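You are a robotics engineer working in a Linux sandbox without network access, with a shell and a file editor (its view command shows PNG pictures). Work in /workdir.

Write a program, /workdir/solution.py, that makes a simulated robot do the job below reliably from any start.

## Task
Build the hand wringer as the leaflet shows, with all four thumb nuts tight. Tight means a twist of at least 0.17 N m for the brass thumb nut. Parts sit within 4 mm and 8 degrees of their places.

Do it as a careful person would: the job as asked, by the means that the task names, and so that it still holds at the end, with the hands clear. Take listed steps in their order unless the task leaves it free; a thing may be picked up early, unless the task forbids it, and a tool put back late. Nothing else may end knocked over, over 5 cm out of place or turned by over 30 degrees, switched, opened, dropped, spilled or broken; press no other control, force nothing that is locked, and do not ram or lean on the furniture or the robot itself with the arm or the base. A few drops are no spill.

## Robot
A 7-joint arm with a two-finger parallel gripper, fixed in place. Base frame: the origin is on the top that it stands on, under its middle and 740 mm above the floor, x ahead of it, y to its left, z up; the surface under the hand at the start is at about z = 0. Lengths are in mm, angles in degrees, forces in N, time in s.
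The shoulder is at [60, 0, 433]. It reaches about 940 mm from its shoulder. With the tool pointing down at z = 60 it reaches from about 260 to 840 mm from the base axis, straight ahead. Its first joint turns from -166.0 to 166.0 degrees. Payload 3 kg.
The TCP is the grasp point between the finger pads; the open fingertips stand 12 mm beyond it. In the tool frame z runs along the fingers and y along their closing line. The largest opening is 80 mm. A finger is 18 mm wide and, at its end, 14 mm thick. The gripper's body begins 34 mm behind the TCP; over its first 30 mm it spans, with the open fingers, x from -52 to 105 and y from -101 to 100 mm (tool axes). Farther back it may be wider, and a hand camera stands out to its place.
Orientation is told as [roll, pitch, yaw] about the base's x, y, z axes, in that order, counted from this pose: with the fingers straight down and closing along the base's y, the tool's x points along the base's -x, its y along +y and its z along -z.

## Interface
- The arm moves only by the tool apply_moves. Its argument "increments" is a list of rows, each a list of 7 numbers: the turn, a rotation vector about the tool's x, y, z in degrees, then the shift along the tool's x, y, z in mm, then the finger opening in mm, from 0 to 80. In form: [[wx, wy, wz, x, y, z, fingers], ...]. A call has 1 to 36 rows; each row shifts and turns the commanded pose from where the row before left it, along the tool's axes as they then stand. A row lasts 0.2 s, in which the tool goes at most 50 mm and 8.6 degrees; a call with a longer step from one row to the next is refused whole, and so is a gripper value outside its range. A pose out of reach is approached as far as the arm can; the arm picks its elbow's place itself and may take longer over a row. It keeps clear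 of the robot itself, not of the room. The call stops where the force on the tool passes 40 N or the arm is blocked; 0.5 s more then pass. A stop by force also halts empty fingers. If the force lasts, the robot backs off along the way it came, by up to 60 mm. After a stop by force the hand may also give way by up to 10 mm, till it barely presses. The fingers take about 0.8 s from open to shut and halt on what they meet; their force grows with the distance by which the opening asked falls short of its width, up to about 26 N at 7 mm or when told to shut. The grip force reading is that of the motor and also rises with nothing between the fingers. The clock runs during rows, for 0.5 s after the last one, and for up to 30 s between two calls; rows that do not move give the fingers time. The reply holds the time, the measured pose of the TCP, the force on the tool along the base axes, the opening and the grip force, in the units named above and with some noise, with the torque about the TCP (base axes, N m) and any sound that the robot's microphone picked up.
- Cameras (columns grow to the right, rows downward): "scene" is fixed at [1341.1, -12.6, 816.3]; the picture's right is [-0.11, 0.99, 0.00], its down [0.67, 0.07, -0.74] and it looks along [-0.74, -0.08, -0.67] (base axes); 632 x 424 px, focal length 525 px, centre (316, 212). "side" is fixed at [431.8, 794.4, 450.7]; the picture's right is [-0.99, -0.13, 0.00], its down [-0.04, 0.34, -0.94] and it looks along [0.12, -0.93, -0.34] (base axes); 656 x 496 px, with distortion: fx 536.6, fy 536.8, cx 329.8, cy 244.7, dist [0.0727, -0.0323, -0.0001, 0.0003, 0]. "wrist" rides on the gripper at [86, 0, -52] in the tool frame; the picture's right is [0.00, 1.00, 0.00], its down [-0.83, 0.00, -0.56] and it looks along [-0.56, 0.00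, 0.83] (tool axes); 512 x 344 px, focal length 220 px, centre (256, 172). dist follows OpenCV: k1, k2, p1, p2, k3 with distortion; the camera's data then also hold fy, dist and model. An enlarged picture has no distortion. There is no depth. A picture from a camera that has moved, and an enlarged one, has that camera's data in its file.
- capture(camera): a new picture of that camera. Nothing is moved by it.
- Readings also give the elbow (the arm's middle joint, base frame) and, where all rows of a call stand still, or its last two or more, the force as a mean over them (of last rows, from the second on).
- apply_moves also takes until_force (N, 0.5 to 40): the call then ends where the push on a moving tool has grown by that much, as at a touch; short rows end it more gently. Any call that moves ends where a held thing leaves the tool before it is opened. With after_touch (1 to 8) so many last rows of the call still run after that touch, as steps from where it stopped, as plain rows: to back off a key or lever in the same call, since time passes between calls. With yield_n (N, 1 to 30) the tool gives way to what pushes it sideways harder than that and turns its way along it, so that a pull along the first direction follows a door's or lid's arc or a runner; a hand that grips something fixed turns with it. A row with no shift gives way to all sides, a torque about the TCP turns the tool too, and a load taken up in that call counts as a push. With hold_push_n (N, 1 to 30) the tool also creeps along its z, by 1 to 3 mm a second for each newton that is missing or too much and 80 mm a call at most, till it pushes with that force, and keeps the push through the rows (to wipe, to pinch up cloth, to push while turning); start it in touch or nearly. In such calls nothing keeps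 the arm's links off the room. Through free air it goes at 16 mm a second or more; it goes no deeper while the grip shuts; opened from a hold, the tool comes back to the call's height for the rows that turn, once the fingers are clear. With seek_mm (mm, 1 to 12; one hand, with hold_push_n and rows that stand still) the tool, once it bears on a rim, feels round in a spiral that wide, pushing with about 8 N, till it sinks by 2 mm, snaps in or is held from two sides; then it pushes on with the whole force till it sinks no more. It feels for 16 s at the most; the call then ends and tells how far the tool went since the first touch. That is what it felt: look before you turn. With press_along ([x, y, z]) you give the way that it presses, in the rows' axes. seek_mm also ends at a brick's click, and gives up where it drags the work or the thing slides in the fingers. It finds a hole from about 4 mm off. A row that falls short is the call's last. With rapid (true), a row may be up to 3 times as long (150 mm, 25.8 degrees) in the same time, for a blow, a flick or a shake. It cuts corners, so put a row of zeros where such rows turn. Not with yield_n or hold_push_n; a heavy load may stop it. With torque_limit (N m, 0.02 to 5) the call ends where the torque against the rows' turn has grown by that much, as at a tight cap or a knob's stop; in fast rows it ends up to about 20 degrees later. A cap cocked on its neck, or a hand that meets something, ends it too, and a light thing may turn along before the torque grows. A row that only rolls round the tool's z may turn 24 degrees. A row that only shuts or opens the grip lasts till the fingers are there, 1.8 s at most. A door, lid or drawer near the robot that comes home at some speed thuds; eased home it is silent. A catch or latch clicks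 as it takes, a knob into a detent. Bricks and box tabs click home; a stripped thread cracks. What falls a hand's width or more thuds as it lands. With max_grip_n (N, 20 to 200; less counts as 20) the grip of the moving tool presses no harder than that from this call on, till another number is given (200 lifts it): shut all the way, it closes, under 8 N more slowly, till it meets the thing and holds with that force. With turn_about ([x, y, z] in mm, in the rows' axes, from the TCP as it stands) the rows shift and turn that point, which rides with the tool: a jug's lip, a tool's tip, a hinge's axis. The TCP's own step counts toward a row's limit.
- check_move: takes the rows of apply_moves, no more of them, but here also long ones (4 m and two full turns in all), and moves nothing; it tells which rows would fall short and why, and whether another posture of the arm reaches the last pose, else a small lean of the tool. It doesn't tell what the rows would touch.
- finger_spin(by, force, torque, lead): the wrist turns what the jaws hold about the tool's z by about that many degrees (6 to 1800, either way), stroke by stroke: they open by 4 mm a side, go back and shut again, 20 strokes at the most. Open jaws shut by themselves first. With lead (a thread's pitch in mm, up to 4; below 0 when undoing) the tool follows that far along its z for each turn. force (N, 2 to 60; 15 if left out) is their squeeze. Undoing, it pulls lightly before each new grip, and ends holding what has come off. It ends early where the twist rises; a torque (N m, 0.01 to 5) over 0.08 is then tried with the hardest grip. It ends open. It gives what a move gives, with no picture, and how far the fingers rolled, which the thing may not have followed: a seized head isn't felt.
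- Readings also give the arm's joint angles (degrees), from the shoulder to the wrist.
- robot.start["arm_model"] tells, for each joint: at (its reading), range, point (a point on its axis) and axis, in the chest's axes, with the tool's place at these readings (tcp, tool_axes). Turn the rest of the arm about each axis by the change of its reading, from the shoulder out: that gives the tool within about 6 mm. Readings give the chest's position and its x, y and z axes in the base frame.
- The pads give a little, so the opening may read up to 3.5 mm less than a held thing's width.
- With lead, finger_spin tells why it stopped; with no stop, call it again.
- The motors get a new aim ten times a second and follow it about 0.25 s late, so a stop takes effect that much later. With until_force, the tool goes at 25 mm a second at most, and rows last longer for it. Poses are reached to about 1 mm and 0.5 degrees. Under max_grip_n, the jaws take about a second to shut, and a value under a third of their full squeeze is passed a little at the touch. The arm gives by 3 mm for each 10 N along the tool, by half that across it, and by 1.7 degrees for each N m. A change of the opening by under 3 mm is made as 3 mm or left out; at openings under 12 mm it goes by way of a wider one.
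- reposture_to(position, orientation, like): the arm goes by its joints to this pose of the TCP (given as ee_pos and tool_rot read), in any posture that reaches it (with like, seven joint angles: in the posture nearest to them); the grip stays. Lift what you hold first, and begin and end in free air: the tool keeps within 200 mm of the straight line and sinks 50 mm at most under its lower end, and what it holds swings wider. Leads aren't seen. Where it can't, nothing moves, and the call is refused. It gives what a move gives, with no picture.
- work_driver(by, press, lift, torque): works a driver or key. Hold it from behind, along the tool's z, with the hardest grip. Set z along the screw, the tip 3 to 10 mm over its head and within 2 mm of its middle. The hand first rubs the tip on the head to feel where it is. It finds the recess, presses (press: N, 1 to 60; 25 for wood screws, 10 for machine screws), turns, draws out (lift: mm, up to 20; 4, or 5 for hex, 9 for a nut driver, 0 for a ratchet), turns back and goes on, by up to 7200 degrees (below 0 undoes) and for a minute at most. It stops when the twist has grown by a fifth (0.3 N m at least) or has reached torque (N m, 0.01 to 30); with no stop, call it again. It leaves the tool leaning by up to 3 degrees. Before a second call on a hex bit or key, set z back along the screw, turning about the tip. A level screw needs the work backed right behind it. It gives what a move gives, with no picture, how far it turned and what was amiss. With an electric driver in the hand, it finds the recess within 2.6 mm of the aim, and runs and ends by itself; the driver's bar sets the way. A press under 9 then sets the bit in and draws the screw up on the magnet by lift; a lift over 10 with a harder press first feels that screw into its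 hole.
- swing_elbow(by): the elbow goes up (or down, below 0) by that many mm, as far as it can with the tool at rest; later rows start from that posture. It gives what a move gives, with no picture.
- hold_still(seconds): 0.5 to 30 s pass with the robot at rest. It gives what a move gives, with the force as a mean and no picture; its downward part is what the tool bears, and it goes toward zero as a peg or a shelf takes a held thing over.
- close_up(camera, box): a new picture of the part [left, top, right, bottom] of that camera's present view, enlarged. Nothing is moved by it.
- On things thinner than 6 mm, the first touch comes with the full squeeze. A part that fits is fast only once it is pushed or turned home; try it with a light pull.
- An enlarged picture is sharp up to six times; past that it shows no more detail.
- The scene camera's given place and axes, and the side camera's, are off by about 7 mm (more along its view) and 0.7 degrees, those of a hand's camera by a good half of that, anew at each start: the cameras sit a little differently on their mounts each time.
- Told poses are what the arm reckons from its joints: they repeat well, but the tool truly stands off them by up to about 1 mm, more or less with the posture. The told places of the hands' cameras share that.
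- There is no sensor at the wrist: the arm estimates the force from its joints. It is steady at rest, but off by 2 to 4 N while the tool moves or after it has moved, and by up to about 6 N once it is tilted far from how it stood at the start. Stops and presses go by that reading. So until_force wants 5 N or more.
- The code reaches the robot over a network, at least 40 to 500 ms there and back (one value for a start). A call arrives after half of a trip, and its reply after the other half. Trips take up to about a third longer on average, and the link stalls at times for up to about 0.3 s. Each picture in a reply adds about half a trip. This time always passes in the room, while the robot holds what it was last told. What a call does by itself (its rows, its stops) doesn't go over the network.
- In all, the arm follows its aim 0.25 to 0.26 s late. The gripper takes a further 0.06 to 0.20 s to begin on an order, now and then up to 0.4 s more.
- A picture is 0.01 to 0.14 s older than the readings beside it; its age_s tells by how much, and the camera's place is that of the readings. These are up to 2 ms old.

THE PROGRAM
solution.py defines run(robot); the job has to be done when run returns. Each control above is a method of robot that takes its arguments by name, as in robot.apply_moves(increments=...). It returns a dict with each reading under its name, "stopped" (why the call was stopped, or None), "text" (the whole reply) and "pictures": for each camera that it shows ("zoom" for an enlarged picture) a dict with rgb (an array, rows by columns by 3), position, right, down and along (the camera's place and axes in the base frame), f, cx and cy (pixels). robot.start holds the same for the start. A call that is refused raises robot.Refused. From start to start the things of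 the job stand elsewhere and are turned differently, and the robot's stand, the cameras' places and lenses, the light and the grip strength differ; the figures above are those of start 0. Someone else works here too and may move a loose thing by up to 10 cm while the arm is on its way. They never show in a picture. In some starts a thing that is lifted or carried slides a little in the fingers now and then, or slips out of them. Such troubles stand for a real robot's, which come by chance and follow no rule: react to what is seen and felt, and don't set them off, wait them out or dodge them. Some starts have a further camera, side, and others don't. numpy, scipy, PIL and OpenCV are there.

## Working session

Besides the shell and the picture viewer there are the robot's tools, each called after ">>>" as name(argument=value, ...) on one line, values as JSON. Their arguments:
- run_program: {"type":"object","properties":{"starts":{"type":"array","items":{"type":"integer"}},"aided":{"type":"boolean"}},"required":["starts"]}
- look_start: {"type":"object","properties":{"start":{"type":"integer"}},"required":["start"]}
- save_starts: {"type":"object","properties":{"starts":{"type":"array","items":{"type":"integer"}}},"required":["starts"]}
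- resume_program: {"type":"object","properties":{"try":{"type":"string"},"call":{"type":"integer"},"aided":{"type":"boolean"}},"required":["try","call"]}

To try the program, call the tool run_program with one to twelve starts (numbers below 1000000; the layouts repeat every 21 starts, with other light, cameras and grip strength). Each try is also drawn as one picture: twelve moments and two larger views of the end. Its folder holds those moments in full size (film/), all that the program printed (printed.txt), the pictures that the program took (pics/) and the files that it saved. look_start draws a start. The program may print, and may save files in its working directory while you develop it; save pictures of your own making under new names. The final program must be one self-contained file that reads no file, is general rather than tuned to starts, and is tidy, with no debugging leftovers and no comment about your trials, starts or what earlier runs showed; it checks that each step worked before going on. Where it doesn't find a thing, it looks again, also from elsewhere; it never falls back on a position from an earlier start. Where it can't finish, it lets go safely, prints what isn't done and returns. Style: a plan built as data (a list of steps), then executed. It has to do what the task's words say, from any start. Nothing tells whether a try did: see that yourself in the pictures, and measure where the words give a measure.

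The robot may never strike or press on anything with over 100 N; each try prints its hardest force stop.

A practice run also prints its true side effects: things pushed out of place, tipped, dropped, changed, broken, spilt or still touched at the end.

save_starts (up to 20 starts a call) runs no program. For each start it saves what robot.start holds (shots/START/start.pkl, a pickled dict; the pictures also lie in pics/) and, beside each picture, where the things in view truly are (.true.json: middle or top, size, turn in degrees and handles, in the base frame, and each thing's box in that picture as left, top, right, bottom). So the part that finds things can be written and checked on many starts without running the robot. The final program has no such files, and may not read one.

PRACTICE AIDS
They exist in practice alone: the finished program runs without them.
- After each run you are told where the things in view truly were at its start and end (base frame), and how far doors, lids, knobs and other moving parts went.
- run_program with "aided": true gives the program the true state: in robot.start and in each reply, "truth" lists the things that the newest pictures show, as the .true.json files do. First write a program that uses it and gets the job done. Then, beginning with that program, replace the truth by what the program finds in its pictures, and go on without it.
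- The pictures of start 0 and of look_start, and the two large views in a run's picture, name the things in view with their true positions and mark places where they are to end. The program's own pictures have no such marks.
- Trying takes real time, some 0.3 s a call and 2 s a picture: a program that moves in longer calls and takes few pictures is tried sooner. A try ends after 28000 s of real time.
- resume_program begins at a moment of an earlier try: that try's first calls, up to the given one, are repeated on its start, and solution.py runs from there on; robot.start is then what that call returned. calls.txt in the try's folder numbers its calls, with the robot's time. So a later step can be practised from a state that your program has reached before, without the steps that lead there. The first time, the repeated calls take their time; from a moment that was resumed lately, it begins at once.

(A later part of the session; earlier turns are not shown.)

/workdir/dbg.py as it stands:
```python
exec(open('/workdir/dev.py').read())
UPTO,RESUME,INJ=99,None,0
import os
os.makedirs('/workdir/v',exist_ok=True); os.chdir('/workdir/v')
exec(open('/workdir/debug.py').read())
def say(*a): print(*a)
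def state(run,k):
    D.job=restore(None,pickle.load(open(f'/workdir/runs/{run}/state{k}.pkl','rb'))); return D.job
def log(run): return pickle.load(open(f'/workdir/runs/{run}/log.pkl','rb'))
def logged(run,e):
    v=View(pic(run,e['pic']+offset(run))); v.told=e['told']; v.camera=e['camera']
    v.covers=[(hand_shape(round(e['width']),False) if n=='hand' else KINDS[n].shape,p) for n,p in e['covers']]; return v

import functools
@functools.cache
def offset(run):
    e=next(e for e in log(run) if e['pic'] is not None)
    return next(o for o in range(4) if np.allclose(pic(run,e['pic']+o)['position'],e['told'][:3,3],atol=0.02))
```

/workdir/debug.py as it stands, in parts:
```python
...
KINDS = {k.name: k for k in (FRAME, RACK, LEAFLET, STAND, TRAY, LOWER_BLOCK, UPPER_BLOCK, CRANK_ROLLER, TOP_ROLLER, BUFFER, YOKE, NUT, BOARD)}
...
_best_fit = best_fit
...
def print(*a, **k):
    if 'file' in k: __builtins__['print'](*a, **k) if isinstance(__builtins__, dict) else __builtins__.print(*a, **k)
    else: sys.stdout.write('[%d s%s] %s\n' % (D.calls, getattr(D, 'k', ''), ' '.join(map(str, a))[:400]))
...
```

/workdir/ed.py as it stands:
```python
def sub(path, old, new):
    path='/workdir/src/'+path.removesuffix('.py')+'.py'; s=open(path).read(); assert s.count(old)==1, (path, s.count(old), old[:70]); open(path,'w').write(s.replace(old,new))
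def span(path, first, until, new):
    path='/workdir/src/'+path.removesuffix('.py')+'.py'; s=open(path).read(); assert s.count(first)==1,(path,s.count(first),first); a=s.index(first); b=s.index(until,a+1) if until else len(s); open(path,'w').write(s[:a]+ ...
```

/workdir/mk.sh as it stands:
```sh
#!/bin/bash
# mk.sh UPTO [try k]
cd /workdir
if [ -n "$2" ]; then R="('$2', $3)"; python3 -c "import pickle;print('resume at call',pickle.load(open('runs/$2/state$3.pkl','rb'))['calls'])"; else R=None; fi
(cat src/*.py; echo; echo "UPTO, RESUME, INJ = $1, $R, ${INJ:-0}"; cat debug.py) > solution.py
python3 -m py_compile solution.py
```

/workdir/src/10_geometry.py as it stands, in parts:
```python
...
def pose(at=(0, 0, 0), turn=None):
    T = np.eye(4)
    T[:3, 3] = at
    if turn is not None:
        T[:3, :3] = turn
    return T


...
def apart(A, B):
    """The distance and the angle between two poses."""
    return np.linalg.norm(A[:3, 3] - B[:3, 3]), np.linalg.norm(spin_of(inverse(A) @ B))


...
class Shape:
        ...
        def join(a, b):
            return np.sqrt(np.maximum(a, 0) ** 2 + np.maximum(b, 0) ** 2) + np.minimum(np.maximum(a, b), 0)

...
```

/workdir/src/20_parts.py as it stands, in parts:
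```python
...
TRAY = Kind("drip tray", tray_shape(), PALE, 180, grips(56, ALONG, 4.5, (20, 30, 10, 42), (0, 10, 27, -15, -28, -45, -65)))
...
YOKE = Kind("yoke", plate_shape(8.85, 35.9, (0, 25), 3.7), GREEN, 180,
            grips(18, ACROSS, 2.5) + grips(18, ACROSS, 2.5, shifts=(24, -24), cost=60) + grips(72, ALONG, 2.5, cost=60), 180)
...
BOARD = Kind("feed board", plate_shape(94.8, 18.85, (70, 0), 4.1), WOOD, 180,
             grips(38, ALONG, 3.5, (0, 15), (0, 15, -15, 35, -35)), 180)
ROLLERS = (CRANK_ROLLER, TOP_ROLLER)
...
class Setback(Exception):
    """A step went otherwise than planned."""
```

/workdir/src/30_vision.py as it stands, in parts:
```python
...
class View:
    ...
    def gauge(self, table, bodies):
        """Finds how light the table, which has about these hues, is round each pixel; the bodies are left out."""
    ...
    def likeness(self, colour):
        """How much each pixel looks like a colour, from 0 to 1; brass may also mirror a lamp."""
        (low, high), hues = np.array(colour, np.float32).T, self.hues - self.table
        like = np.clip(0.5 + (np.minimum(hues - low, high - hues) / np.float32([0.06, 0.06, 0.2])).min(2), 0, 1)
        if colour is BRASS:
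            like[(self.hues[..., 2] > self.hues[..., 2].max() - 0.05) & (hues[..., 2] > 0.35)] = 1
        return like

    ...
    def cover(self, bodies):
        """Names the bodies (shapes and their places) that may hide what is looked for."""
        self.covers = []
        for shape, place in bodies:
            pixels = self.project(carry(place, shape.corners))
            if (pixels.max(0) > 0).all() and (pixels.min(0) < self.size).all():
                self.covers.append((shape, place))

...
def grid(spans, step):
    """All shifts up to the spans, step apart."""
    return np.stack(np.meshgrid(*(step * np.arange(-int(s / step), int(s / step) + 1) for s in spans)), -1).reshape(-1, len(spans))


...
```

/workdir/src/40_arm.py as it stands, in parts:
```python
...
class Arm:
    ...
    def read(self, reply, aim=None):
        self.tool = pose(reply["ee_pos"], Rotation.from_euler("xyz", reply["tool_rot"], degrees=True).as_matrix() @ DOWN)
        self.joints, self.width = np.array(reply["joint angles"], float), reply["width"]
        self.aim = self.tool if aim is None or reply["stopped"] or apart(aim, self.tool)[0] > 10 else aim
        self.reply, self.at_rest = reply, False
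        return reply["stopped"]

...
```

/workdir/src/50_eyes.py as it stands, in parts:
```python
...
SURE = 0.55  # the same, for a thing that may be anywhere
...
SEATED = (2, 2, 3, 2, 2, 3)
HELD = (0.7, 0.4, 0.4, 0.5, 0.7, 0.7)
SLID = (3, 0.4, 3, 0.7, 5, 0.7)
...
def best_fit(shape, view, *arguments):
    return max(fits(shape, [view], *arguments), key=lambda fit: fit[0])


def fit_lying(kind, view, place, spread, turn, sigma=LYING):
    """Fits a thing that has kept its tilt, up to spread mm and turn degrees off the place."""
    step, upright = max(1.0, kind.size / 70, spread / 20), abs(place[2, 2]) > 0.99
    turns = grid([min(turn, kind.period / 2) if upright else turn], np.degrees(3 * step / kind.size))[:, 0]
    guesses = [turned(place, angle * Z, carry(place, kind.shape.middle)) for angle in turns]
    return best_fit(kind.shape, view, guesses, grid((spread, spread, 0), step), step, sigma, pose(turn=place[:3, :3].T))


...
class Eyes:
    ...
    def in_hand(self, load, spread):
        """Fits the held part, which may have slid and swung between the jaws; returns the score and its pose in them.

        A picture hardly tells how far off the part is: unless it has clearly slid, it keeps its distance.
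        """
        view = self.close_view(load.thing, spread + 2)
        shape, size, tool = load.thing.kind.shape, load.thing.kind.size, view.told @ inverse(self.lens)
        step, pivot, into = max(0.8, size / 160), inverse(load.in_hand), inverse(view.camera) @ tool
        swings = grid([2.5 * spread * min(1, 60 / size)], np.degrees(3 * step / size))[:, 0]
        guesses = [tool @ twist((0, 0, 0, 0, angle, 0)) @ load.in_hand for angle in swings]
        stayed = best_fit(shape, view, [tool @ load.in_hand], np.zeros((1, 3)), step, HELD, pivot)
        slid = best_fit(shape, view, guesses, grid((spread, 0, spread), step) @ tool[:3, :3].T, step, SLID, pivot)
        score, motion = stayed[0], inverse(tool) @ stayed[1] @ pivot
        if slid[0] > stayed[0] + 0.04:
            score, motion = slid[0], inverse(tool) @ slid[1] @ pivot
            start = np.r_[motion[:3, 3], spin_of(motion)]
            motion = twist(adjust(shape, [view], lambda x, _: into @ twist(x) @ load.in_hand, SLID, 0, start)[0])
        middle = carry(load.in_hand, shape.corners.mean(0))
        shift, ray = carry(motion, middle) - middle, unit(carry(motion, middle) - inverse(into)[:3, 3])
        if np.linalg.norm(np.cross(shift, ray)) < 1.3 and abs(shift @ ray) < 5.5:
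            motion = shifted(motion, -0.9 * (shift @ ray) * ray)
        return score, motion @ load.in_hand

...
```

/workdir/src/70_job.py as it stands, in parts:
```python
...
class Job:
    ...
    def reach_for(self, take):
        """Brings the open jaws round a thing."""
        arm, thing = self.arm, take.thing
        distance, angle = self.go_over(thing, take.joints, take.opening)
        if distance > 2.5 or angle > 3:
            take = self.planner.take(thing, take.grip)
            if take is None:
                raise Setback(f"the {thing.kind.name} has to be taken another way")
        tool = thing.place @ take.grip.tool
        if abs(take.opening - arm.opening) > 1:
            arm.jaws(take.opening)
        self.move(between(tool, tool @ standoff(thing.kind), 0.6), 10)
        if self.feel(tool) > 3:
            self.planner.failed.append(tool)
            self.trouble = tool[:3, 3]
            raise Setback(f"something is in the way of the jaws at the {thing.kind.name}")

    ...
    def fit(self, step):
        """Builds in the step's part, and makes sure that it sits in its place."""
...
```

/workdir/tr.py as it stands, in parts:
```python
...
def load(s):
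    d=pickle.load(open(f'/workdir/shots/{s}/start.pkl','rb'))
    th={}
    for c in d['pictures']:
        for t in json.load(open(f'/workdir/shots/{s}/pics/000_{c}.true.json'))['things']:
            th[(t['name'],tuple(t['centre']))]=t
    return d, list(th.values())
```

```bash
cd /workdir; export OMP_NUM_THREADS=1 OPENBLAS_NUM_THREADS=1; cat > q8.py <<'E'
exec(open('/workdir/dbg.py').read())
for run in sorted(os.path.basename(r) for r in glob.glob('/workdir/runs/'+sys.argv[1])):
    out=collections.defaultdict(list); last=None
    for e in log(run):
        kind=KINDS[e['name']]
        if kind not in (TRAY,BOARD,YOKE,*ROLLERS) or e['pic'] is None or e['table'] is None: continue
        guesses,a,k=e['args']; sigma=a[2]
        if sigma==SEATED or sigma==HELD or a[0].max()>20: continue
        v=logged(run,e); v.gauge(e['table'],[(kind.shape,e['place'])]+v.covers[1:]); v.fill=v.likeness(kind.colour); v.cover(v.covers)
        ax=np.ptp(kind.shape.corners,axis=0).argmax(); sh=grid([100],2); sh=sh[np.abs(sh[:,0])>7]*e['place'][:3,ax]
        t0=time.time(); sc,pl=_best_fit(kind.shape,v,[e['place']],sh,2,sigma,*a[3:])
        d=apart(pl,e['place'])[0]
        out[kind.name[:5]+('H' if sigma==SLID else 'L')].append((round(sc-e['score'],2) if d>4 else -1,round(e['score'],2),round(d),e['n']))
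    print(run,' '.join('%s %s'%(k,tuple(float(x) for x in max(v))) for k,v in sorted(out.items()) if max(v)[0]>-0.1),flush=True)
E
(python3 q8.py '062_*' > o1.txt 2>&1 &) ; python3 q8.py '055_*' > o2.txt 2>&1; sleep 20; cat o1.txt o2.txt | cut -c7-250
```

```text
062_start112 drip H (-0.08, 0.59, 8.0, 44.0)
062_start113 drip H (-0.07, 0.72, 28.0, 46.0)
062_start114 drip H (-0.04, 0.74, 8.0, 40.0)
062_start115 drip H (-0.07, 0.68, 16.0, 45.0) top rH (0.01, 0.72, 61.0, 92.0)
062_start116 drip H (-0.05, 0.75, 34.0, 43.0)
062_start117 drip H (0.0, 0.71, 44.0, 41.0) feed H (0.32, 0.49, 29.0, 200.0) feed L (0.38, 0.57, 29.0, 186.0)
062_start118 
062_start119 drip H (-0.01, 0.68, 22.0, 47.0) drip L (0.26, 0.12, 77.0, 37.0) top rH (0.01, 0.72, 53.0, 84.0)
062_start120 drip H (-0.06, 0.7, 8.0, 47.0)
062_start121 drip H (0.04, 0.61, 8.0, 56.0)
062_start122 drip H (-0.04, 0.77, 16.0, 56.0)
062_start123 drip H (-0.08, 0.77, 22.0, 39.0) drip L (-0.06, 0.92, 8.0, 36.0)
055_start100 drip H (-0.04, 0.72, 54.0, 39.0)
055_start101 drip H (-0.03, 0.77, 8.0, 48.0) top rH (-0.01, 0.75, 40.0, 82.0)
055_start102 drip H (-0.02, 0.71, 52.0, 43.0) drip L (-0.05, 0.88, 10.0, 37.0) top rH (-0.04, 0.73, 82.0, 79.0)
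055_start103 drip H (0.03, 0.67, 32.0, 44.0) drip L (-0.09, 0.93, 9.0, 39.0)
055_start104 drip H (-0.03, 0.65, 12.0, 40.0)
055_start105 drip H (-0.02, 0.76, 44.0, 47.0) drip L (-0.02, 0.92, 7.0, 39.0) top rH (-0.09, 0.78, 83.0, 85.0)
055_start106 drip H (-0.02, 0.74, 8.0, 45.0) yokeL (0.23, 0.22, 32.0, 16.0)
055_start107 crankH (0.2, 0.18, 29.0, 72.0) crankL (0.46, 0.34, 31.0, 73.0) drip H (-0.02, 0.64, 16.0, 46.0)
055_start108 drip H (-0.06, 0.69, 44.0, 49.0) drip L (-0.09, 0.83, 10.0, 43.0)
055_start109 drip H (-0.05, 0.69, 8.0, 47.0)
055_start110 drip H (-0.0, 0.72, 26.0, 46.0) drip L (-0.05, 0.9, 7.0, 41.0)
055_start111 drip H (-0.06, 0.62, 16.0, 40.0)
```

```bash
cd /workdir; export OMP_NUM_THREADS=1 OPENBLAS_NUM_THREADS=1; cat > /tmp/e.py <<'E'
import sys; sys.path.insert(0,'/workdir')
from ed import *
sub('50_eyes','''def fit_lying(kind''','''def fit_along(kind, view, fit, sigma, pivot):
    """A fit, or a clearly better one farther along a long part, whose sides fit wherever it lies along them."""
    if not kind.grips or kind.size < 60:
        return fit
    shifts = grid([100], 2) * fit[1][:3, np.ptp(kind.shape.corners, axis=0).argmax()]
    farther = best_fit(kind.shape, view, [fit[1]], shifts, 2, sigma, pivot)
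    return farther if farther[0] > max(fit[0] + 0.15, SURE) else fit


def fit_lying(kind''')
sub('50_eyes','''    return best_fit(kind.shape, view, guesses, grid((spread, spread, 0), step), step, sigma, pose(turn=place[:3, :3].T))
''','''    pivot = pose(turn=place[:3, :3].T)
    return fit_along(kind, view, best_fit(kind.shape, view, guesses, grid((spread, spread, 0), step), step, sigma, pivot), sigma, pivot)
''')
sub('50_eyes','''step, SLID, pivot)
        score, motion = stayed''','''step, SLID, pivot)
        slid = fit_along(load.thing.kind, view, slid, SLID, pivot)
        score, motion = stayed''')
sub('70_job','''        if distance > 2.5 or angle > 3:
''','''        if distance > 15:
            raise Setback(f"the {thing.kind.name} has been moved")
        if distance > 2.5 or angle > 3:
''')
E
python3 /tmp/e.py; ./mk.sh 17 062_start117 15; (python3 t3.py plain "range(21)" > o1.txt 2>&1 &)
```

```text
resume at call 627
```

>>> resume_program(try="062_start117", call=627, aided=true)

```text
start 117: the program ran to its end; ended at 1202 s after 71 calls; force stops 0; side effects: none; picture: runs/066_start117/film.png
truly, at the start (base frame, mm): wringer frame middle [439.0, -237.0, 75.0], turned 125.0 degrees; drip tray middle [256.0, 130.0, 7.0], turned -118.0 degrees; crank roller middle [776.0, -416.0, 40.0], turned -133.0 degrees; top roller middle [742.0, -346.0, 40.0], turned -133.0 degrees; lower block middle [444.0, -3.0, 7.0], turned 136.0 degrees; upper block middle [389.0, 13.0, 11.0], turned 161.0 degrees; rubber buffer middle [409.0, 86.0, 8.0], turned 126.0 degrees; cheek yoke middle [310.0, -7.0, 5.0], turned -114.0 degrees; feed board middle [658.0, -131.0, 5.0], turned 124.0 degrees; lower block middle [469.0, 82.0, 7.0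], turned 130.0 degrees; upper block middle [344.0, 44.0, 11.0], turned 122.0 degrees; rubber buffer middle [335.0, 96.0, 8.0], turned 145.0 degrees; cheek yoke middle [256.0, -22.0, 5.0], turned -140.0 degrees; feed board middle [600.0, -177.0, 5.0], turned 135.0 degrees; brass thumb nut middle [219.0, -141.0, 7.0], turned 164.0 degrees; brass thumb nut middle [294.0, -95.0, 7.0], turned 115.0 degrees
truly, at the end (base frame, mm): wringer frame middle [439.0, -237.0, 75.0], turned 125.0 degrees; drip tray middle [438.0, -236.0, 17.0], turned 125.0 degrees; crank roller middle [424.0, -214.0, 46.0], turned 125.0 degrees; top roller middle [439.0, -237.0, 82.0], turned 125.0 degrees; lower block middle [503.0, -329.0, 27.0], turned 125.0 degrees; upper block middle [503.0, -329.0, 105.0], turned 125.0 degrees; rubber buffer middle [502.0, -329.0, 115.0], turned 145.0 degrees; cheek yoke middle [502.0, -329.0, 130.0], turned -55.0 degrees; feed board middle [484.0, -207.0, 53.0], turned 125.0 degrees; lower block middle [376.0, -145.0, 27.0], turned 125.0 degrees; upper block middle [375.0, -144.0, 105.0], turned 125.0 degrees; rubber buffer middle [375.0, -144.0, 115.0], turned -166.0 degrees; cheek yoke middle [375.0, -144.0, 130.0], turned -55.0 degrees; feed board middle [395.0, -268.0, 53.0], turned 125.0 degrees; brass thumb nut middle [482.0, -343.0, 142.0], turned -148.0 degrees; brass thumb nut middle [355.0, -159.0, 142.0], turned -89.0 degrees
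[634 s15] Setback: something is in the way of the jaws at the feed board.
[698 s16] DONE
[698 s16] calls 698 real 62
```

```bash
cd /workdir; ./mk.sh 17; cp -r src src_bak12
```

```text
(no output)
```

>>> run_program(starts=[124,125,126,127,128,129,130,131,132,133,134,135], aided=true)

```text
start 124: the program ran to its end; ended at 1222 s after 712 calls; force stops 0; side effects: none; picture: runs/067_start124/film.png
truly, at the start (base frame, mm): wringer frame middle [571.0, 215.0, 75.0], turned 170.0 degrees; drip tray middle [115.0, 286.0, 7.0], turned -114.0 degrees; crank roller middle [851.0, 256.0, 40.0], turned -84.0 degrees; top roller middle [776.0, 277.0, 40.0], turned -84.0 degrees; lower block middle [371.0, 283.0, 7.0], turned -164.0 degrees; upper block middle [372.0, 389.0, 11.0], turned 177.0 degrees; rubber buffer middle [260.0, 342.0, 8.0], turned 150.0 degrees; cheek yoke middle [270.0, 271.0, 5.0], turned -108.0 degrees; feed board middle [564.0, 425.0, 5.0], turned -176.0 degrees; lower block middle [271.0, 406.0, 7.0], turned -149.0 degrees; upper block middle [310.0, 330.0, 11.0], turned 165.0 degrees; rubber buffer middle [210.0, 336.0, 8.0], turned -146.0 degrees; cheek yoke middle [256.0, 219.0, 5.0], turned -85.0 degrees; feed board middle [602.0, 355.0, 5.0], turned -177.0 degrees; brass thumb nut middle [331.0, 147.0, 7.0], turned 177.0 degrees; brass thumb nut middle [210.0, 177.0, 7.0], turned 166.0 degrees
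truly, at the end (base frame, mm): wringer frame middle [571.0, 215.0, 75.0], turned 170.0 degrees; drip tray middle [570.0, 215.0, 17.0], turned -11.0 degrees; crank roller middle [542.0, 220.0, 46.0], turned 170.0 degrees; top roller middle [571.0, 214.0, 82.0], turned 170.0 degrees; lower block middle [461.0, 236.0, 27.0], turned 169.0 degrees; upper block middle [460.0, 235.0, 105.0], turned 170.0 degrees; rubber buffer middle [681.0, 194.0, 115.0], turned 169.0 degrees; cheek yoke middle [681.0, 194.0, 130.0], turned 170.0 degrees; feed board middle [581.0, 268.0, 53.0], turned 169.0 degrees; lower block middle [681.0, 194.0, 27.0], turned 170.0 degrees; upper block middle [681.0, 194.0, 105.0], turned 170.0 degrees; rubber buffer middle [461.0, 235.0, 115.0], turned 165.0 degrees; cheek yoke middle [461.0, 234.0, 130.0], turned -10.0 degrees; feed board middle [562.0, 162.0, 53.0], turned 170.0 degrees; brass thumb nut middle [676.0, 170.0, 142.0], turned 128.0 degrees; brass thumb nut middle [456.0, 211.0, 142.0], turned 146.0 degrees
[712 s16] DONE
[712 s16] calls 712 real 1226

start 125: the program ran to its end; ended at 1537 s after 740 calls; force stops 0; side effects: none; picture: runs/067_start125/film.png
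truly, at the start (base frame, mm): wringer frame middle [550.0, -92.0, 75.0], turned -165.0 degrees; drip tray middle [180.0, -145.0, 7.0], turned -82.0 degrees; crank roller middle [863.0, -119.0, 40.0], turned -69.0 degrees; top roller middle [786.0, -117.0, 40.0], turned -69.0 degrees; lower block middle [364.0, 133.0, 7.0], turned -171.0 degrees; upper block middle [374.0, 43.0, 11.0], turned 179.0 degrees; rubber buffer middle [304.0, 143.0, 8.0], turned -166.0 degrees; cheek yoke middle [302.0, -31.0, 5.0], turned -88.0 degrees; feed board middle [690.0, 109.0, 5.0], turned 177.0 degrees; lower block middle [276.0, 96.0, 7.0], turned -176.0 degrees; upper block middle [302.0, 24.0, 11.0], turned -172.0 degrees; rubber buffer middle [211.0, -11.0, 8.0], turned 155.0 degrees; cheek yoke middle [295.0, -69.0, 5.0], turned -96.0 degrees; feed board middle [600.0, 49.0, 5.0], turned 180.0 degrees; brass thumb nut middle [320.0, -244.0, 7.0], turned 166.0 degrees; brass thumb nut middle [322.0, -150.0, 7.0], turned 175.0 degrees
truly, at the end (base frame, mm): wringer frame middle [550.0, -92.0, 75.0], turned -165.0 degrees; drip tray middle [551.0, -92.0, 17.0], turned 15.0 degrees; crank roller middle [523.0, -100.0, 46.0], turned -165.0 degrees; top roller middle [550.0, -93.0, 82.0], turned 15.0 degrees; lower block middle [659.0, -63.0, 27.0], turned -165.0 degrees; upper block middle [658.0, -63.0, 105.0], turned -165.0 degrees; rubber buffer middle [658.0, -63.0, 115.0], turned 119.0 degrees; cheek yoke middle [658.0, -62.0, 130.0], turned -165.0 degrees; feed board middle [564.0, -144.0, 53.0], turned -165.0 degrees; lower block middle [442.0, -122.0, 27.0], turned 15.0 degrees; upper block middle [442.0, -122.0, 105.0], turned 15.0 degrees; rubber buffer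 middle [442.0, -122.0, 115.0], turned 81.0 degrees; cheek yoke middle [442.0, -121.0, 130.0], turned -165.0 degrees; feed board middle [536.0, -41.0, 53.0], turned -165.0 degrees; brass thumb nut middle [652.0, -39.0, 142.0], turned -161.0 degrees; brass thumb nut middle [449.0, -146.0, 142.0], turned 119.0 degrees
[608 s14] Setback: the jaws have not closed on the thumb nut.
[740 s16] DONE
[740 s16] calls 740 real 1372

start 126: the program ran to its end; ended at 1297 s after 721 calls; force stops 0; side effects: none; picture: runs/067_start126/film.png
truly, at the start (base frame, mm): wringer frame middle [528.0, -207.0, 75.0], turned 136.0 degrees; drip tray middle [248.0, 60.0, 7.0], turned -115.0 degrees; crank roller middle [790.0, -441.0, 40.0], turned -113.0 degrees; top roller middle [736.0, -386.0, 40.0], turned -113.0 degrees; lower block middle [543.0, 64.0, 7.0], turned 124.0 degrees; upper block middle [551.0, -75.0, 11.0], turned 141.0 degrees; rubber buffer middle [460.0, 1.0, 8.0], turned 165.0 degrees; cheek yoke middle [404.0, -39.0, 5.0], turned -140.0 degrees; feed board middle [765.0, -137.0, 5.0], turned 134.0 degrees; lower block middle [498.0, 98.0, 7.0], turned 161.0 degrees; upper block middle [423.0, 21.0, 11.0], turned 136.0 degrees; rubber buffer middle [457.0, 137.0, 8.0], turned 136.0 degrees; cheek yoke middle [362.0, -58.0, 5.0], turned -129.0 degrees; feed board middle [702.0, -166.0, 5.0], turned 137.0 degrees; brass thumb nut middle [345.0, -117.0, 7.0], turned 149.0 degrees; brass thumb nut middle [283.0, -34.0, 7.0], turned 125.0 degrees
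truly, at the end (base frame, mm): wringer frame middle [528.0, -207.0, 75.0], turned 136.0 degrees; drip tray middle [527.0, -207.0, 17.0], turned 135.0 degrees; crank roller middle [508.0, -187.0, 46.0], turned 136.0 degrees; top roller middle [528.0, -207.0, 82.0], turned 136.0 degrees; lower block middle [608.0, -286.0, 27.0], turned 136.0 degrees; upper block middle [447.0, -129.0, 105.0], turned -44.0 degrees; rubber buffer middle [447.0, -129.0, 115.0], turned 167.0 degrees; cheek yoke middle [447.0, -130.0, 130.0], turned -45.0 degrees; feed board middle [490.0, -245.0, 53.0], turned 136.0 degrees; lower block middle [447.0, -129.0, 27.0], turned 136.0 degrees; upper block middle [607.0, -286.0, 105.0], turned 136.0 degrees; rubber buffer middle [607.0, -286.0, 115.0], turned 167.0 degrees; cheek yoke middle [607.0, -286.0, 130.0], turned -44.0 degrees; feed board middle [565.0, -169.0, 53.0], turned 136.0 degrees; brass thumb nut middle [590.0, -303.0, 142.0], turned 118.0 degrees; brass thumb nut middle [430.0, -147.0, 142.0], turned 122.0 degrees
[721 s16] DONE
[721 s16] calls 721 real 1281

start 127: the program ran to its end; ended at 1254 s after 704 calls; force stops 0; side effects: none; picture: runs/067_start127/film.png
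truly, at the start (base frame, mm): wringer frame middle [524.0, 206.0, 75.0], turned 178.0 degrees; drip tray middle [133.0, 321.0, 7.0], turned -83.0 degrees; crank roller middle [839.0, 275.0, 40.0], turned -94.0 degrees; top roller middle [769.0, 309.0, 40.0], turned -94.0 degrees; lower block middle [372.0, 423.0, 7.0], turned 178.0 degrees; upper block middle [311.0, 328.0, 11.0], turned 160.0 degrees; rubber buffer middle [199.0, 303.0, 8.0], turned 154.0 degrees; cheek yoke middle [250.0, 257.0, 5.0], turned -93.0 degrees; feed board middle [580.0, 412.0, 5.0], turned -179.0 degrees; lower block middle [312.0, 385.0, 7.0], turned 156.0 degrees; upper block middle [262.0, 323.0, 11.0], turned -171.0 degrees; rubber buffer middle [223.0, 345.0, 8.0], turned 177.0 degrees; cheek yoke middle [335.0, 193.0, 5.0], turned -91.0 degrees; feed board middle [602.0, 336.0, 5.0], turned -178.0 degrees; brass thumb nut middle [374.0, 57.0, 7.0], turned 180.0 degrees; brass thumb nut middle [228.0, 173.0, 7.0], turned 168.0 degrees
truly, at the end (base frame, mm): wringer frame middle [524.0, 204.0, 75.0], turned 178.0 degrees; drip tray middle [522.0, 204.0, 20.0], turned 178.0 degrees; crank roller middle [496.0, 205.0, 47.0], turned 178.0 degrees; top roller middle [525.0, 204.0, 82.0], turned -2.0 degrees; lower block middle [636.0, 201.0, 27.0], turned 178.0 degrees; upper block middle [636.0, 200.0, 105.0], turned 178.0 degrees; rubber buffer middle [412.0, 207.0, 116.0], turned 123.0 degrees; cheek yoke middle [636.0, 201.0, 130.0], turned -2.0 degrees; feed board middle [526.0, 258.0, 53.0], turned 178.0 degrees; lower block middle [412.0, 209.0, 27.0], turned -2.0 degrees; upper block middle [412.0, 208.0, 106.0], turned 178.0 degrees; rubber buffer middle [636.0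, 200.0, 115.0], turned -155.0 degrees; cheek yoke middle [413.0, 208.0, 130.0], turned -2.0 degrees; feed board middle [521.0, 151.0, 53.0], turned 178.0 degrees; brass thumb nut middle [635.0, 175.0, 142.0], turned 169.0 degrees; brass thumb nut middle [411.0, 183.0, 142.0], turned -129.0 degrees
[704 s16] DONE
[704 s16] calls 704 real 1250

start 128: the program ran to its end; ended at 1350 s after 752 calls; force stops 0; side effects: none; picture: runs/067_start128/film.png
truly, at the start (base frame, mm): wringer frame middle [476.0, 167.0, 75.0], turned -173.0 degrees; drip tray middle [76.0, 277.0, 7.0], turned -106.0 degrees; crank roller middle [789.0, 153.0, 40.0], turned -75.0 degrees; top roller middle [712.0, 162.0, 40.0], turned -75.0 degrees; lower block middle [343.0, 387.0, 7.0], turned -158.0 degrees; upper block middle [286.0, 319.0, 11.0], turned -161.0 degrees; rubber buffer middle [272.0, 391.0, 8.0], turned 178.0 degrees; cheek yoke middle [267.0, 217.0, 5.0], turned -80.0 degrees; feed board middle [521.0, 372.0, 5.0], turned -172.0 degrees; lower block middle [219.0, 388.0, 7.0], turned 175.0 degrees; upper block middle [229.0, 295.0, 11.0], turned -156.0 degrees; rubber buffer middle [176.0, 351.0, 8.0], turned 177.0 degrees; cheek yoke middle [222.0, 156.0, 5.0], turned -102.0 degrees; feed board middle [550.0, 299.0, 5.0], turned 180.0 degrees; brass thumb nut middle [290.0, 75.0, 7.0], turned -165.0 degrees; brass thumb nut middle [191.0, 213.0, 7.0], turned 165.0 degrees
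truly, at the end (base frame, mm): wringer frame middle [476.0, 167.0, 75.0], turned -173.0 degrees; drip tray middle [475.0, 166.0, 17.0], turned -172.0 degrees; crank roller middle [448.0, 163.0, 46.0], turned -173.0 degrees; top roller middle [477.0, 167.0, 82.0], turned 7.0 degrees; lower block middle [587.0, 181.0, 27.0], turned -173.0 degrees; upper block middle [587.0, 181.0, 105.0], turned -173.0 degrees; rubber buffer middle [365.0, 152.0, 115.0], turned -81.0 degrees; cheek yoke middle [587.0, 182.0, 130.0], turned -173.0 degrees; feed board middle [483.0, 113.0, 53.0], turned -173.0 degrees; lower block middle [365.0, 152.0, 27.0], turned -173.0 degrees; upper block middle [365.0, 152.0, 105.0], turned -173.0 degrees; rubber buffer middle [587.0, 182.0, 115.0], turned 96.0 degrees; cheek yoke middle [365.0, 153.0, 130.0], turned 7.0 degrees; feed board middle [470.0, 220.0, 53.0], turned -173.0 degrees; brass thumb nut middle [368.0, 127.0, 142.0], turned -92.0 degrees; brass thumb nut middle [590.0, 156.0, 142.0], turned 79.0 degrees
[462 s12] Setback: the jaws have not closed on the thumb nut.
[663 s14] Setback: the nut is not yet tight.
[752 s16] DONE
[752 s16] calls 752 real 1371

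start 129: the program ran to its end; ended at 1867 s after 982 calls; force stops 0; side effects: none; picture: runs/067_start129/film.png
truly, at the start (base frame, mm): wringer frame middle [472.0, 164.0, 75.0], turned 176.0 degrees; drip tray middle [98.0, 281.0, 7.0], turned -79.0 degrees; crank roller middle [798.0, 149.0, 40.0], turned -79.0 degrees; top roller middle [722.0, 163.0, 40.0], turned -79.0 degrees; lower block middle [309.0, 334.0, 7.0], turned -169.0 degrees; upper block middle [305.0, 261.0, 11.0], turned -169.0 degrees; rubber buffer middle [190.0, 383.0, 8.0], turned 180.0 degrees; cheek yoke middle [221.0, 210.0, 5.0], turned -89.0 degrees; feed board middle [559.0, 384.0, 5.0], turned -178.0 degrees; lower block middle [248.0, 353.0, 7.0], turned -161.0 degrees; upper block middle [220.0, 294.0, 11.0], turned 157.0 degrees; rubber buffer middle [173.0, 273.0, 8.0], turned -180.0 degrees; cheek yoke middle [216.0, 152.0, 5.0], turned -81.0 degrees; feed board middle [568.0, 309.0, 5.0], turned 170.0 degrees; brass thumb nut middle [298.0, 173.0, 7.0], turned 157.0 degrees; brass thumb nut middle [271.0, 58.0, 7.0], turned -170.0 degrees
truly, at the end (base frame, mm): wringer frame middle [472.0, 164.0, 75.0], turned 176.0 degrees; drip tray middle [471.0, 164.0, 17.0], turned 176.0 degrees; crank roller middle [444.0, 167.0, 46.0], turned 176.0 degrees; top roller middle [472.0, 165.0, 82.0], turned -4.0 degrees; lower block middle [584.0, 156.0, 27.0], turned 176.0 degrees; upper block middle [360.0, 172.0, 105.0], turned 176.0 degrees; rubber buffer middle [583.0, 155.0, 115.0], turned -170.0 degrees; cheek yoke middle [584.0, 155.0, 130.0], turned -4.0 degrees; feed board middle [468.0, 111.0, 53.0], turned 176.0 degrees; lower block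 middle [360.0, 172.0, 27.0], turned 176.0 degrees; upper block middle [584.0, 156.0, 105.0], turned 176.0 degrees; rubber buffer middle [360.0, 172.0, 115.0], turned -109.0 degrees; cheek yoke middle [360.0, 172.0, 130.0], turned -4.0 degrees; feed board middle [476.0, 218.0, 53.0], turned 176.0 degrees; brass thumb nut middle [362.0, 197.0, 142.0], turned 174.0 degrees; brass thumb nut middle [582.0, 131.0, 142.0], turned 127.0 degrees
[86 s0] Setback: the jaws have not closed on the drip tray.
[330 s6] Setback: the upper block has slid in the jaws.
[351 s6] Setback: the upper block has slid in the jaws.
[371 s6] Setback: the upper block has slid in the jaws.
[392 s6] Setback: the upper block has slid in the jaws.
[412 s6] Setback: the upper block has slid in the jaws.
[433 s6] Setback: the upper block has slid in the jaws.
[436 s6] Setback: the upper block has slipped out of the jaws.
[609 s11] Setback: the thumb nut has slipped out of the jaws.
[706 s11] Setback: the nut is not yet tight.
[982 s16] DONE
[982 s16] calls 982 real 1710

start 130: the program ran to its end; ended at 1422 s after 714 calls; force stops 0; side effects: none; picture: runs/067_start130/film.png
truly, at the start (base frame, mm): wringer frame middle [496.0, -270.0, 75.0], turned 142.0 degrees; drip tray middle [214.0, 83.0, 7.0], turned -133.0 degrees; crank roller middle [705.0, -459.0, 40.0], turned -143.0 degrees; top roller middle [685.0, -384.0, 40.0], turned -143.0 degrees; lower block middle [476.0, 57.0, 7.0], turned 111.0 degrees; upper block middle [415.0, 21.0, 11.0], turned 120.0 degrees; rubber buffer middle [339.0, 130.0, 8.0], turned 148.0 degrees; cheek yoke middle [363.0, -40.0, 5.0], turned -138.0 degrees; feed board middle [687.0, -144.0, 5.0], turned 134.0 degrees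; lower block middle [291.0, 54.0, 7.0], turned 142.0 degrees; upper block middle [392.0, 92.0, 11.0], turned 141.0 degrees; rubber buffer middle [316.0, 8.0, 8.0], turned 147.0 degrees; cheek yoke middle [306.0, -62.0, 5.0], turned -167.0 degrees; feed board middle [603.0, -183.0, 5.0], turned 131.0 degrees; brass thumb nut middle [278.0, -144.0, 7.0], turned 112.0 degrees; brass thumb nut middle [258.0, -203.0, 7.0], turned 106.0 degrees
truly, at the end (base frame, mm): wringer frame middle [496.0, -270.0, 75.0], turned 142.0 degrees; drip tray middle [495.0, -271.0, 17.0], turned 142.0 degrees; crank roller middle [474.0, -252.0, 46.0], turned 142.0 degrees; top roller middle [495.0, -270.0, 82.0], turned 142.0 degrees; lower block middle [585.0, -339.0, 27.0], turned 142.0 degrees; upper block middle [584.0, -339.0, 105.0], turned 142.0 degrees; rubber buffer middle [583.0, -339.0, 115.0], turned 96.0 degrees; cheek yoke middle [584.0, -338.0, 130.0], turned 142.0 degrees; feed board middle [529.0, -228.0, 53.0], turned 142.0 degrees; lower block middle [407.0, -201.0, 27.0], turned -38.0 degrees; upper block middle [407.0, -202.0, 105.0], turned 142.0 degrees; rubber buffer middle [407.0, -202.0, 115.0], turned -121.0 degrees; cheek yoke middle [408.0, -202.0, 130.0], turned -38.0 degrees; feed board middle [463.0, -312.0, 53.0], turned 142.0 degrees; brass thumb nut middle [569.0, -359.0, 142.0], turned 145.0 degrees; brass thumb nut middle [392.0, -221.0, 142.0], turned 38.0 degrees
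[714 s16] DONE
[714 s16] calls 714 real 1343

start 131: the program ran to its end; ended at 1423 s after 719 calls; force stops 0; side effects: none; picture: runs/067_start131/film.png
truly, at the start (base frame, mm): wringer frame middle [530.0, -250.0, 75.0], turned 122.0 degrees; drip tray middle [244.0, 76.0, 7.0], turned -115.0 degrees; crank roller middle [807.0, -414.0, 40.0], turned -133.0 degrees; top roller middle [774.0, -344.0, 40.0], turned -133.0 degrees; lower block middle [584.0, 26.0, 7.0], turned 126.0 degrees; upper block middle [536.0, 38.0, 11.0], turned 136.0 degrees; rubber buffer middle [471.0, -3.0, 8.0], turned 161.0 degrees; cheek yoke middle [394.0, -5.0, 5.0], turned -133.0 degrees; feed board middle [743.0, -162.0, 5.0], turned 131.0 degrees; lower block middle [514.0, 95.0, 7.0], turned 128.0 degrees; upper block middle [459.0, -60.0, 11.0], turned 143.0 degrees; rubber buffer middle [452.0, 41.0, 8.0], turned 105.0 degrees; cheek yoke middle [347.0, -35.0, 5.0], turned -106.0 degrees; feed board middle [700.0, -210.0, 5.0], turned 134.0 degrees; brass thumb nut middle [348.0, -136.0, 7.0], turned 170.0 degrees; brass thumb nut middle [267.0, -85.0, 7.0], turned 141.0 degrees
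truly, at the end (base frame, mm): wringer frame middle [529.0, -250.0, 75.0], turned 122.0 degrees; drip tray middle [529.0, -251.0, 17.0], turned 122.0 degrees; crank roller middle [514.0, -226.0, 46.0], turned 122.0 degrees; top roller middle [529.0, -250.0, 82.0], turned -58.0 degrees; lower block middle [471.0, -155.0, 27.0], turned 122.0 degrees; upper block middle [588.0, -346.0, 105.0], turned 122.0 degrees; rubber buffer middle [470.0, -155.0, 115.0], turned 131.0 degrees; cheek yoke middle [587.0, -345.0, 130.0], turned 122.0 degrees; feed board middle [484.0, -278.0, 53.0], turned 122.0 degrees; lower block middle [588.0, -346.0, 27.0], turned 122.0 degrees; upper block middle [470.0, -155.0, 105.0], turned 122.0 degrees; rubber buffer middle [587.0, -346.0, 115.0], turned 76.0 degrees; cheek yoke middle [470.0, -155.0, 130.0], turned -58.0 degrees; feed board middle [575.0, -221.0, 53.0], turned -58.0 degrees; brass thumb nut middle [567.0, -359.0, 142.0], turned 142.0 degrees; brass thumb nut middle [449.0, -168.0, 142.0], turned 151.0 degrees
[141 s3] Setback: there is no free way for the arm.
[719 s16] DONE
[719 s16] calls 719 real 1389

start 132: the program ran to its end; ended at 9506 s after 3206 calls; force stops 0; side effects: wr block1 on the floor; picture: runs/067_start132/film.png
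truly, at the start (base frame, mm): wringer frame middle [517.0, -85.0, 75.0], turned -179.0 degrees; drip tray middle [180.0, -123.0, 7.0], turned -80.0 degrees; crank roller middle [881.0, -106.0, 40.0], turned -99.0 degrees; top roller middle [815.0, -67.0, 40.0], turned -99.0 degrees; lower block middle [386.0, 32.0, 7.0], turned -163.0 degrees; upper block middle [441.0, 137.0, 11.0], turned 178.0 degrees; rubber buffer middle [181.0, 22.0, 8.0], turned 169.0 degrees; cheek yoke middle [317.0, -29.0, 5.0], turned -61.0 degrees; feed board middle [603.0, 114.0, 5.0], turned 174.0 degrees; lower block middle [335.0, 129.0, 7.0], turned 170.0 degrees; upper block middle [275.0, 94.0, 11.0], turned 175.0 degrees; rubber buffer middle [281.0, 24.0, 8.0], turned 174.0 degrees; cheek yoke middle [295.0, -94.0, 5.0], turned -100.0 degrees; feed board middle [640.0, 41.0, 5.0], turned -174.0 degrees; brass thumb nut middle [345.0, -267.0, 7.0], turned 168.0 degrees; brass thumb nut middle [263.0, -171.0, 7.0], turned 156.0 degrees
truly, at the end (base frame, mm): wringer frame middle [517.0, -85.0, 75.0], turned -179.0 degrees; drip tray middle [517.0, -84.0, 17.0], turned 1.0 degrees; crank roller middle [490.0, -85.0, 46.0], turned -179.0 degrees; top roller middle [517.0, -84.0, 82.0], turned -179.0 degrees; lower block middle [630.0, -82.0, 27.0], turned -179.0 degrees; upper block middle [629.0, -83.0, 105.0], turned -179.0 degrees; rubber buffer middle [181.0, 22.0, 8.0], turned 169.0 degrees; cheek yoke middle [317.0, -29.0, 5.0], turned -61.0 degrees; feed board middle [603.0, 114.0, 5.0], turned 174.0 degrees; lower block middle [405.0, -87.0, 27.0], turned -179.0 degrees; upper block middle [-6.0, -239.0, -730.0], turned 126.0 degrees; rubber buffer middle [281.0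, 24.0, 8.0], turned 174.0 degrees; cheek yoke middle [308.0, -193.0, 5.0], turned -44.0 degrees; feed board middle [640.0, 41.0, 5.0], turned -174.0 degrees; brass thumb nut middle [345.0, -267.0, 7.0], turned 168.0 degrees; brass thumb nut middle [263.0, -171.0, 7.0], turned 156.0 degrees
[314 s6] Setback: the upper block has slipped out of the jaws.
[369 s6] Setback: the upper block has slipped out of the jaws.
[958 s6] Setback: the arm can't get at the upper block.
[984 s6] Setback: the arm can't get at the upper block.
[1684 s6] Setback: the arm can't get at the upper block.
[1849 s6] Setback: the arm can't get at the upper block.
[2360 s6] Setback: the arm can't get at the upper block.
[2455 s6] Setback: the arm can't get at the upper block.
[2653 s6] Setback: the arm can't get at the upper block.
[3205 s6] Setback: the arm can't get at the upper block.
[3205 s6] GAVE UP
[3206 s6] calls 3206 real 9209

start 133: the program ran to its end; ended at 1652 s after 969 calls; force stops 0; side effects: none; picture: runs/067_start133/film.png
truly, at the start (base frame, mm): wringer frame middle [541.0, -265.0, 75.0], turned 149.0 degrees; drip tray middle [242.0, 63.0, 7.0], turned -142.0 degrees; crank roller middle [763.0, -509.0, 40.0], turned -128.0 degrees; top roller middle [724.0, -443.0, 40.0], turned -128.0 degrees; lower block middle [530.0, 52.0, 7.0], turned 150.0 degrees; upper block middle [550.0, -71.0, 11.0], turned 128.0 degrees; rubber buffer middle [454.0, 57.0, 8.0], turned 132.0 degrees; cheek yoke middle [421.0, -30.0, 5.0], turned -144.0 degrees; feed board middle [742.0, -135.0, 5.0], turned 134.0 degrees; lower block middle [503.0, 122.0, 7.0], turned 122.0 degrees; upper block middle [364.0, 47.0, 11.0], turned 122.0 degrees; rubber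 buffer middle [449.0, 124.0, 8.0], turned 131.0 degrees; cheek yoke middle [371.0, -70.0, 5.0], turned -109.0 degrees; feed board middle [719.0, -233.0, 5.0], turned 139.0 degrees; brass thumb nut middle [358.0, -179.0, 7.0], turned 149.0 degrees; brass thumb nut middle [299.0, -11.0, 7.0], turned 170.0 degrees
truly, at the end (base frame, mm): wringer frame middle [540.0, -265.0, 75.0], turned 149.0 degrees; drip tray middle [541.0, -265.0, 17.0], turned 149.0 degrees; crank roller middle [516.0, -251.0, 46.0], turned 149.0 degrees; top roller middle [541.0, -265.0, 82.0], turned -31.0 degrees; lower block middle [444.0, -207.0, 27.0], turned 149.0 degrees; upper block middle [637.0, -323.0, 105.0], turned 149.0 degrees; rubber buffer middle [636.0, -324.0, 115.0], turned 178.0 degrees; cheek yoke middle [635.0, -323.0, 130.0], turned 149.0 degrees; feed board middle [512.0, -311.0, 53.0], turned 149.0 degrees; lower block middle [637.0, -323.0, 27.0], turned 149.0 degrees; upper block middle [445.0, -207.0, 105.0], turned 149.0 degrees; rubber buffer middle [444.0, -207.0, 115.0], turned 69.0 degrees; cheek yoke middle [445.0, -208.0, 130.0], turned 149.0 degrees; feed board middle [568.0, -219.0, 53.0], turned 149.0 degrees; brass thumb nut middle [432.0, -228.0, 142.0], turned 126.0 degrees; brass thumb nut middle [623.0, -345.0, 142.0], turned 176.0 degrees
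[167 s3] Setback: the crank roller has slipped out of the jaws.
[334 s4] Setback: the top roller has been moved.
[678 s13] Setback: something is in the way of the jaws at the thumb nut.
[749 s14] Setback: something is in the way of the jaws at the thumb nut.
[763 s14] Setback: something is in the way of the jaws at the thumb nut.
[777 s14] Setback: something is in the way of the jaws at the thumb nut.
[791 s14] Setback: something is in the way of the jaws at the thumb nut.
[805 s14] Setback: something is in the way of the jaws at the thumb nut.
[819 s14] Setback: something is in the way of the jaws at the thumb nut.
[833 s14] Setback: something is in the way of the jaws at the thumb nut.
[847 s14] Setback: something is in the way of the jaws at the thumb nut.
[969 s16] DONE
[969 s16] calls 969 real 1533

start 134: the program ran to its end; ended at 1218 s after 708 calls; force stops 0; side effects: none; picture: runs/067_start134/film.png
truly, at the start (base frame, mm): wringer frame middle [556.0, -265.0, 75.0], turned 134.0 degrees; drip tray middle [249.0, 47.0, 7.0], turned -128.0 degrees; crank roller middle [757.0, -487.0, 40.0], turned -144.0 degrees; top roller middle [737.0, -413.0, 40.0], turned -144.0 degrees; lower block middle [532.0, 33.0, 7.0], turned 127.0 degrees; upper block middle [559.0, -90.0, 11.0], turned 171.0 degrees; rubber buffer middle [461.0, -29.0, 8.0], turned 137.0 degrees; cheek yoke middle [383.0, -11.0, 5.0], turned -113.0 degrees; feed board middle [740.0, -150.0, 5.0], turned 133.0 degrees; lower block middle [467.0, 95.0, 7.0], turned 140.0 degrees; upper block middle [427.0, -132.0, 11.0], turned 102.0 degrees; rubber buffer middle [387.0, 124.0, 8.0], turned 104.0 degrees; cheek yoke middle [375.0, -82.0, 5.0], turned -143.0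 degrees; feed board middle [707.0, -229.0, 5.0], turned 128.0 degrees; brass thumb nut middle [377.0, -162.0, 7.0], turned 132.0 degrees; brass thumb nut middle [333.0, -128.0, 7.0], turned 160.0 degrees
truly, at the end (base frame, mm): wringer frame middle [556.0, -266.0, 75.0], turned 134.0 degrees; drip tray middle [555.0, -266.0, 17.0], turned 134.0 degrees; crank roller middle [536.0, -245.0, 46.0], turned 134.0 degrees; top roller middle [555.0, -266.0, 82.0], turned 134.0 degrees; lower block middle [478.0, -185.0, 27.0], turned 134.0 degrees; upper block middle [634.0, -346.0, 105.0], turned 134.0 degrees; rubber buffer middle [633.0, -346.0, 115.0], turned 105.0 degrees; cheek yoke middle [478.0, -185.0, 130.0], turned -46.0 degrees; feed board middle [517.0, -303.0, 53.0], turned 134.0 degrees; lower block middle [634.0, -346.0, 27.0], turned 135.0 degrees; upper block middle [477.0, -185.0, 105.0], turned -46.0 degrees; rubber buffer middle [477.0, -185.0, 115.0], turned 57.0 degrees; cheek yoke middle [633.0, -346.0, 130.0], turned 134.0 degrees; feed board middle [594.0, -228.0, 53.0], turned 134.0 degrees; brass thumb nut middle [652.0, -329.0, 142.0], turned 115.0 degrees; brass thumb nut middle [460.0, -203.0, 142.0], turned 142.0 degrees
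[708 s16] DONE
[708 s16] calls 708 real 1261

start 135: the program ran to its end; ended at 1786 s after 995 calls; force stops 1, the hardest at 40 N; side effects: none; picture: runs/067_start135/film.png
truly, at the start (base frame, mm): wringer frame middle [539.0, -217.0, 75.0], turned 130.0 degrees; drip tray middle [257.0, 42.0, 7.0], turned -116.0 degrees; crank roller middle [779.0, -488.0, 40.0], turned -118.0 degrees; top roller middle [729.0, -429.0, 40.0], turned -118.0 degrees; lower block middle [536.0, 26.0, 7.0], turned 135.0 degrees; upper block middle [462.0, -50.0, 11.0], turned 127.0 degrees; rubber buffer middle [435.0, 160.0, 8.0], turned 111.0 degrees; cheek yoke middle [401.0, -9.0, 5.0], turned -141.0 degrees; feed board middle [703.0, -127.0, 5.0], turned 137.0 degrees; lower block middle [461.0, 91.0, 7.0], turned 116.0 degrees; upper block middle [500.0, 51.0, 11.0], turned 138.0 degrees; rubber buffer middle [389.0, 108.0, 8.0], turned 111.0 degrees; cheek yoke middle [364.0, -81.0, 5.0], turned -149.0 degrees; feed board middle [671.0, -177.0, 5.0], turned 135.0 degrees; brass thumb nut middle [376.0, -230.0, 7.0], turned 157.0 degrees; brass thumb nut middle [304.0, -108.0, 7.0], turned 144.0 degrees
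truly, at the end (base frame, mm): wringer frame middle [538.0, -217.0, 75.0], turned 130.0 degrees; drip tray middle [538.0, -217.0, 17.0], turned 129.0 degrees; crank roller middle [521.0, -195.0, 46.0], turned 130.0 degrees; top roller middle [539.0, -217.0, 82.0], turned 130.0 degrees; lower block middle [467.0, -131.0, 27.0], turned 130.0 degrees; upper block middle [467.0, -132.0, 105.0], turned -50.0 degrees; rubber buffer middle [466.0, -131.0, 115.0], turned 61.0 degrees; cheek yoke middle [610.0, -304.0, 130.0], turned -50.0 degrees; feed board middle [497.0, -251.0, 53.0], turned 130.0 degrees; lower block middle [610.0, -304.0, 27.0], turned 130.0 degrees; upper block middle [610.0, -304.0, 105.0], turned 130.0 degrees; rubber buffer middle [610.0, -304.0, 115.0], turned 133.0 degrees; cheek yoke middle [467.0, -131.0, 130.0], turned 130.0 degrees; feed board middle [580.0, -182.0, 53.0], turned -50.0 degrees; brass thumb nut middle [591.0, -319.0, 142.0], turned -56.0 degrees; brass thumb nut middle [448.0, -147.0, 142.0], turned 167.0 degrees
[82 s0] Setback: the drip tray has slipped out of the jaws.
[603 s13] Setback: the thumb nut has slipped out of the jaws.
[626 s13] Setback: the thumb nut has slipped out of the jaws.
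[673 s13] Setback: the arm was stopped: stopped in row 13: the force on the tool passed its limit at 40 N (the readings are from after the stop); the commanded pose is now the measured one.
[698 s13] Setback: the thumb nut has slipped out of the jaws.
[995 s16] DONE
[995 s16] calls 995 real 1688
```

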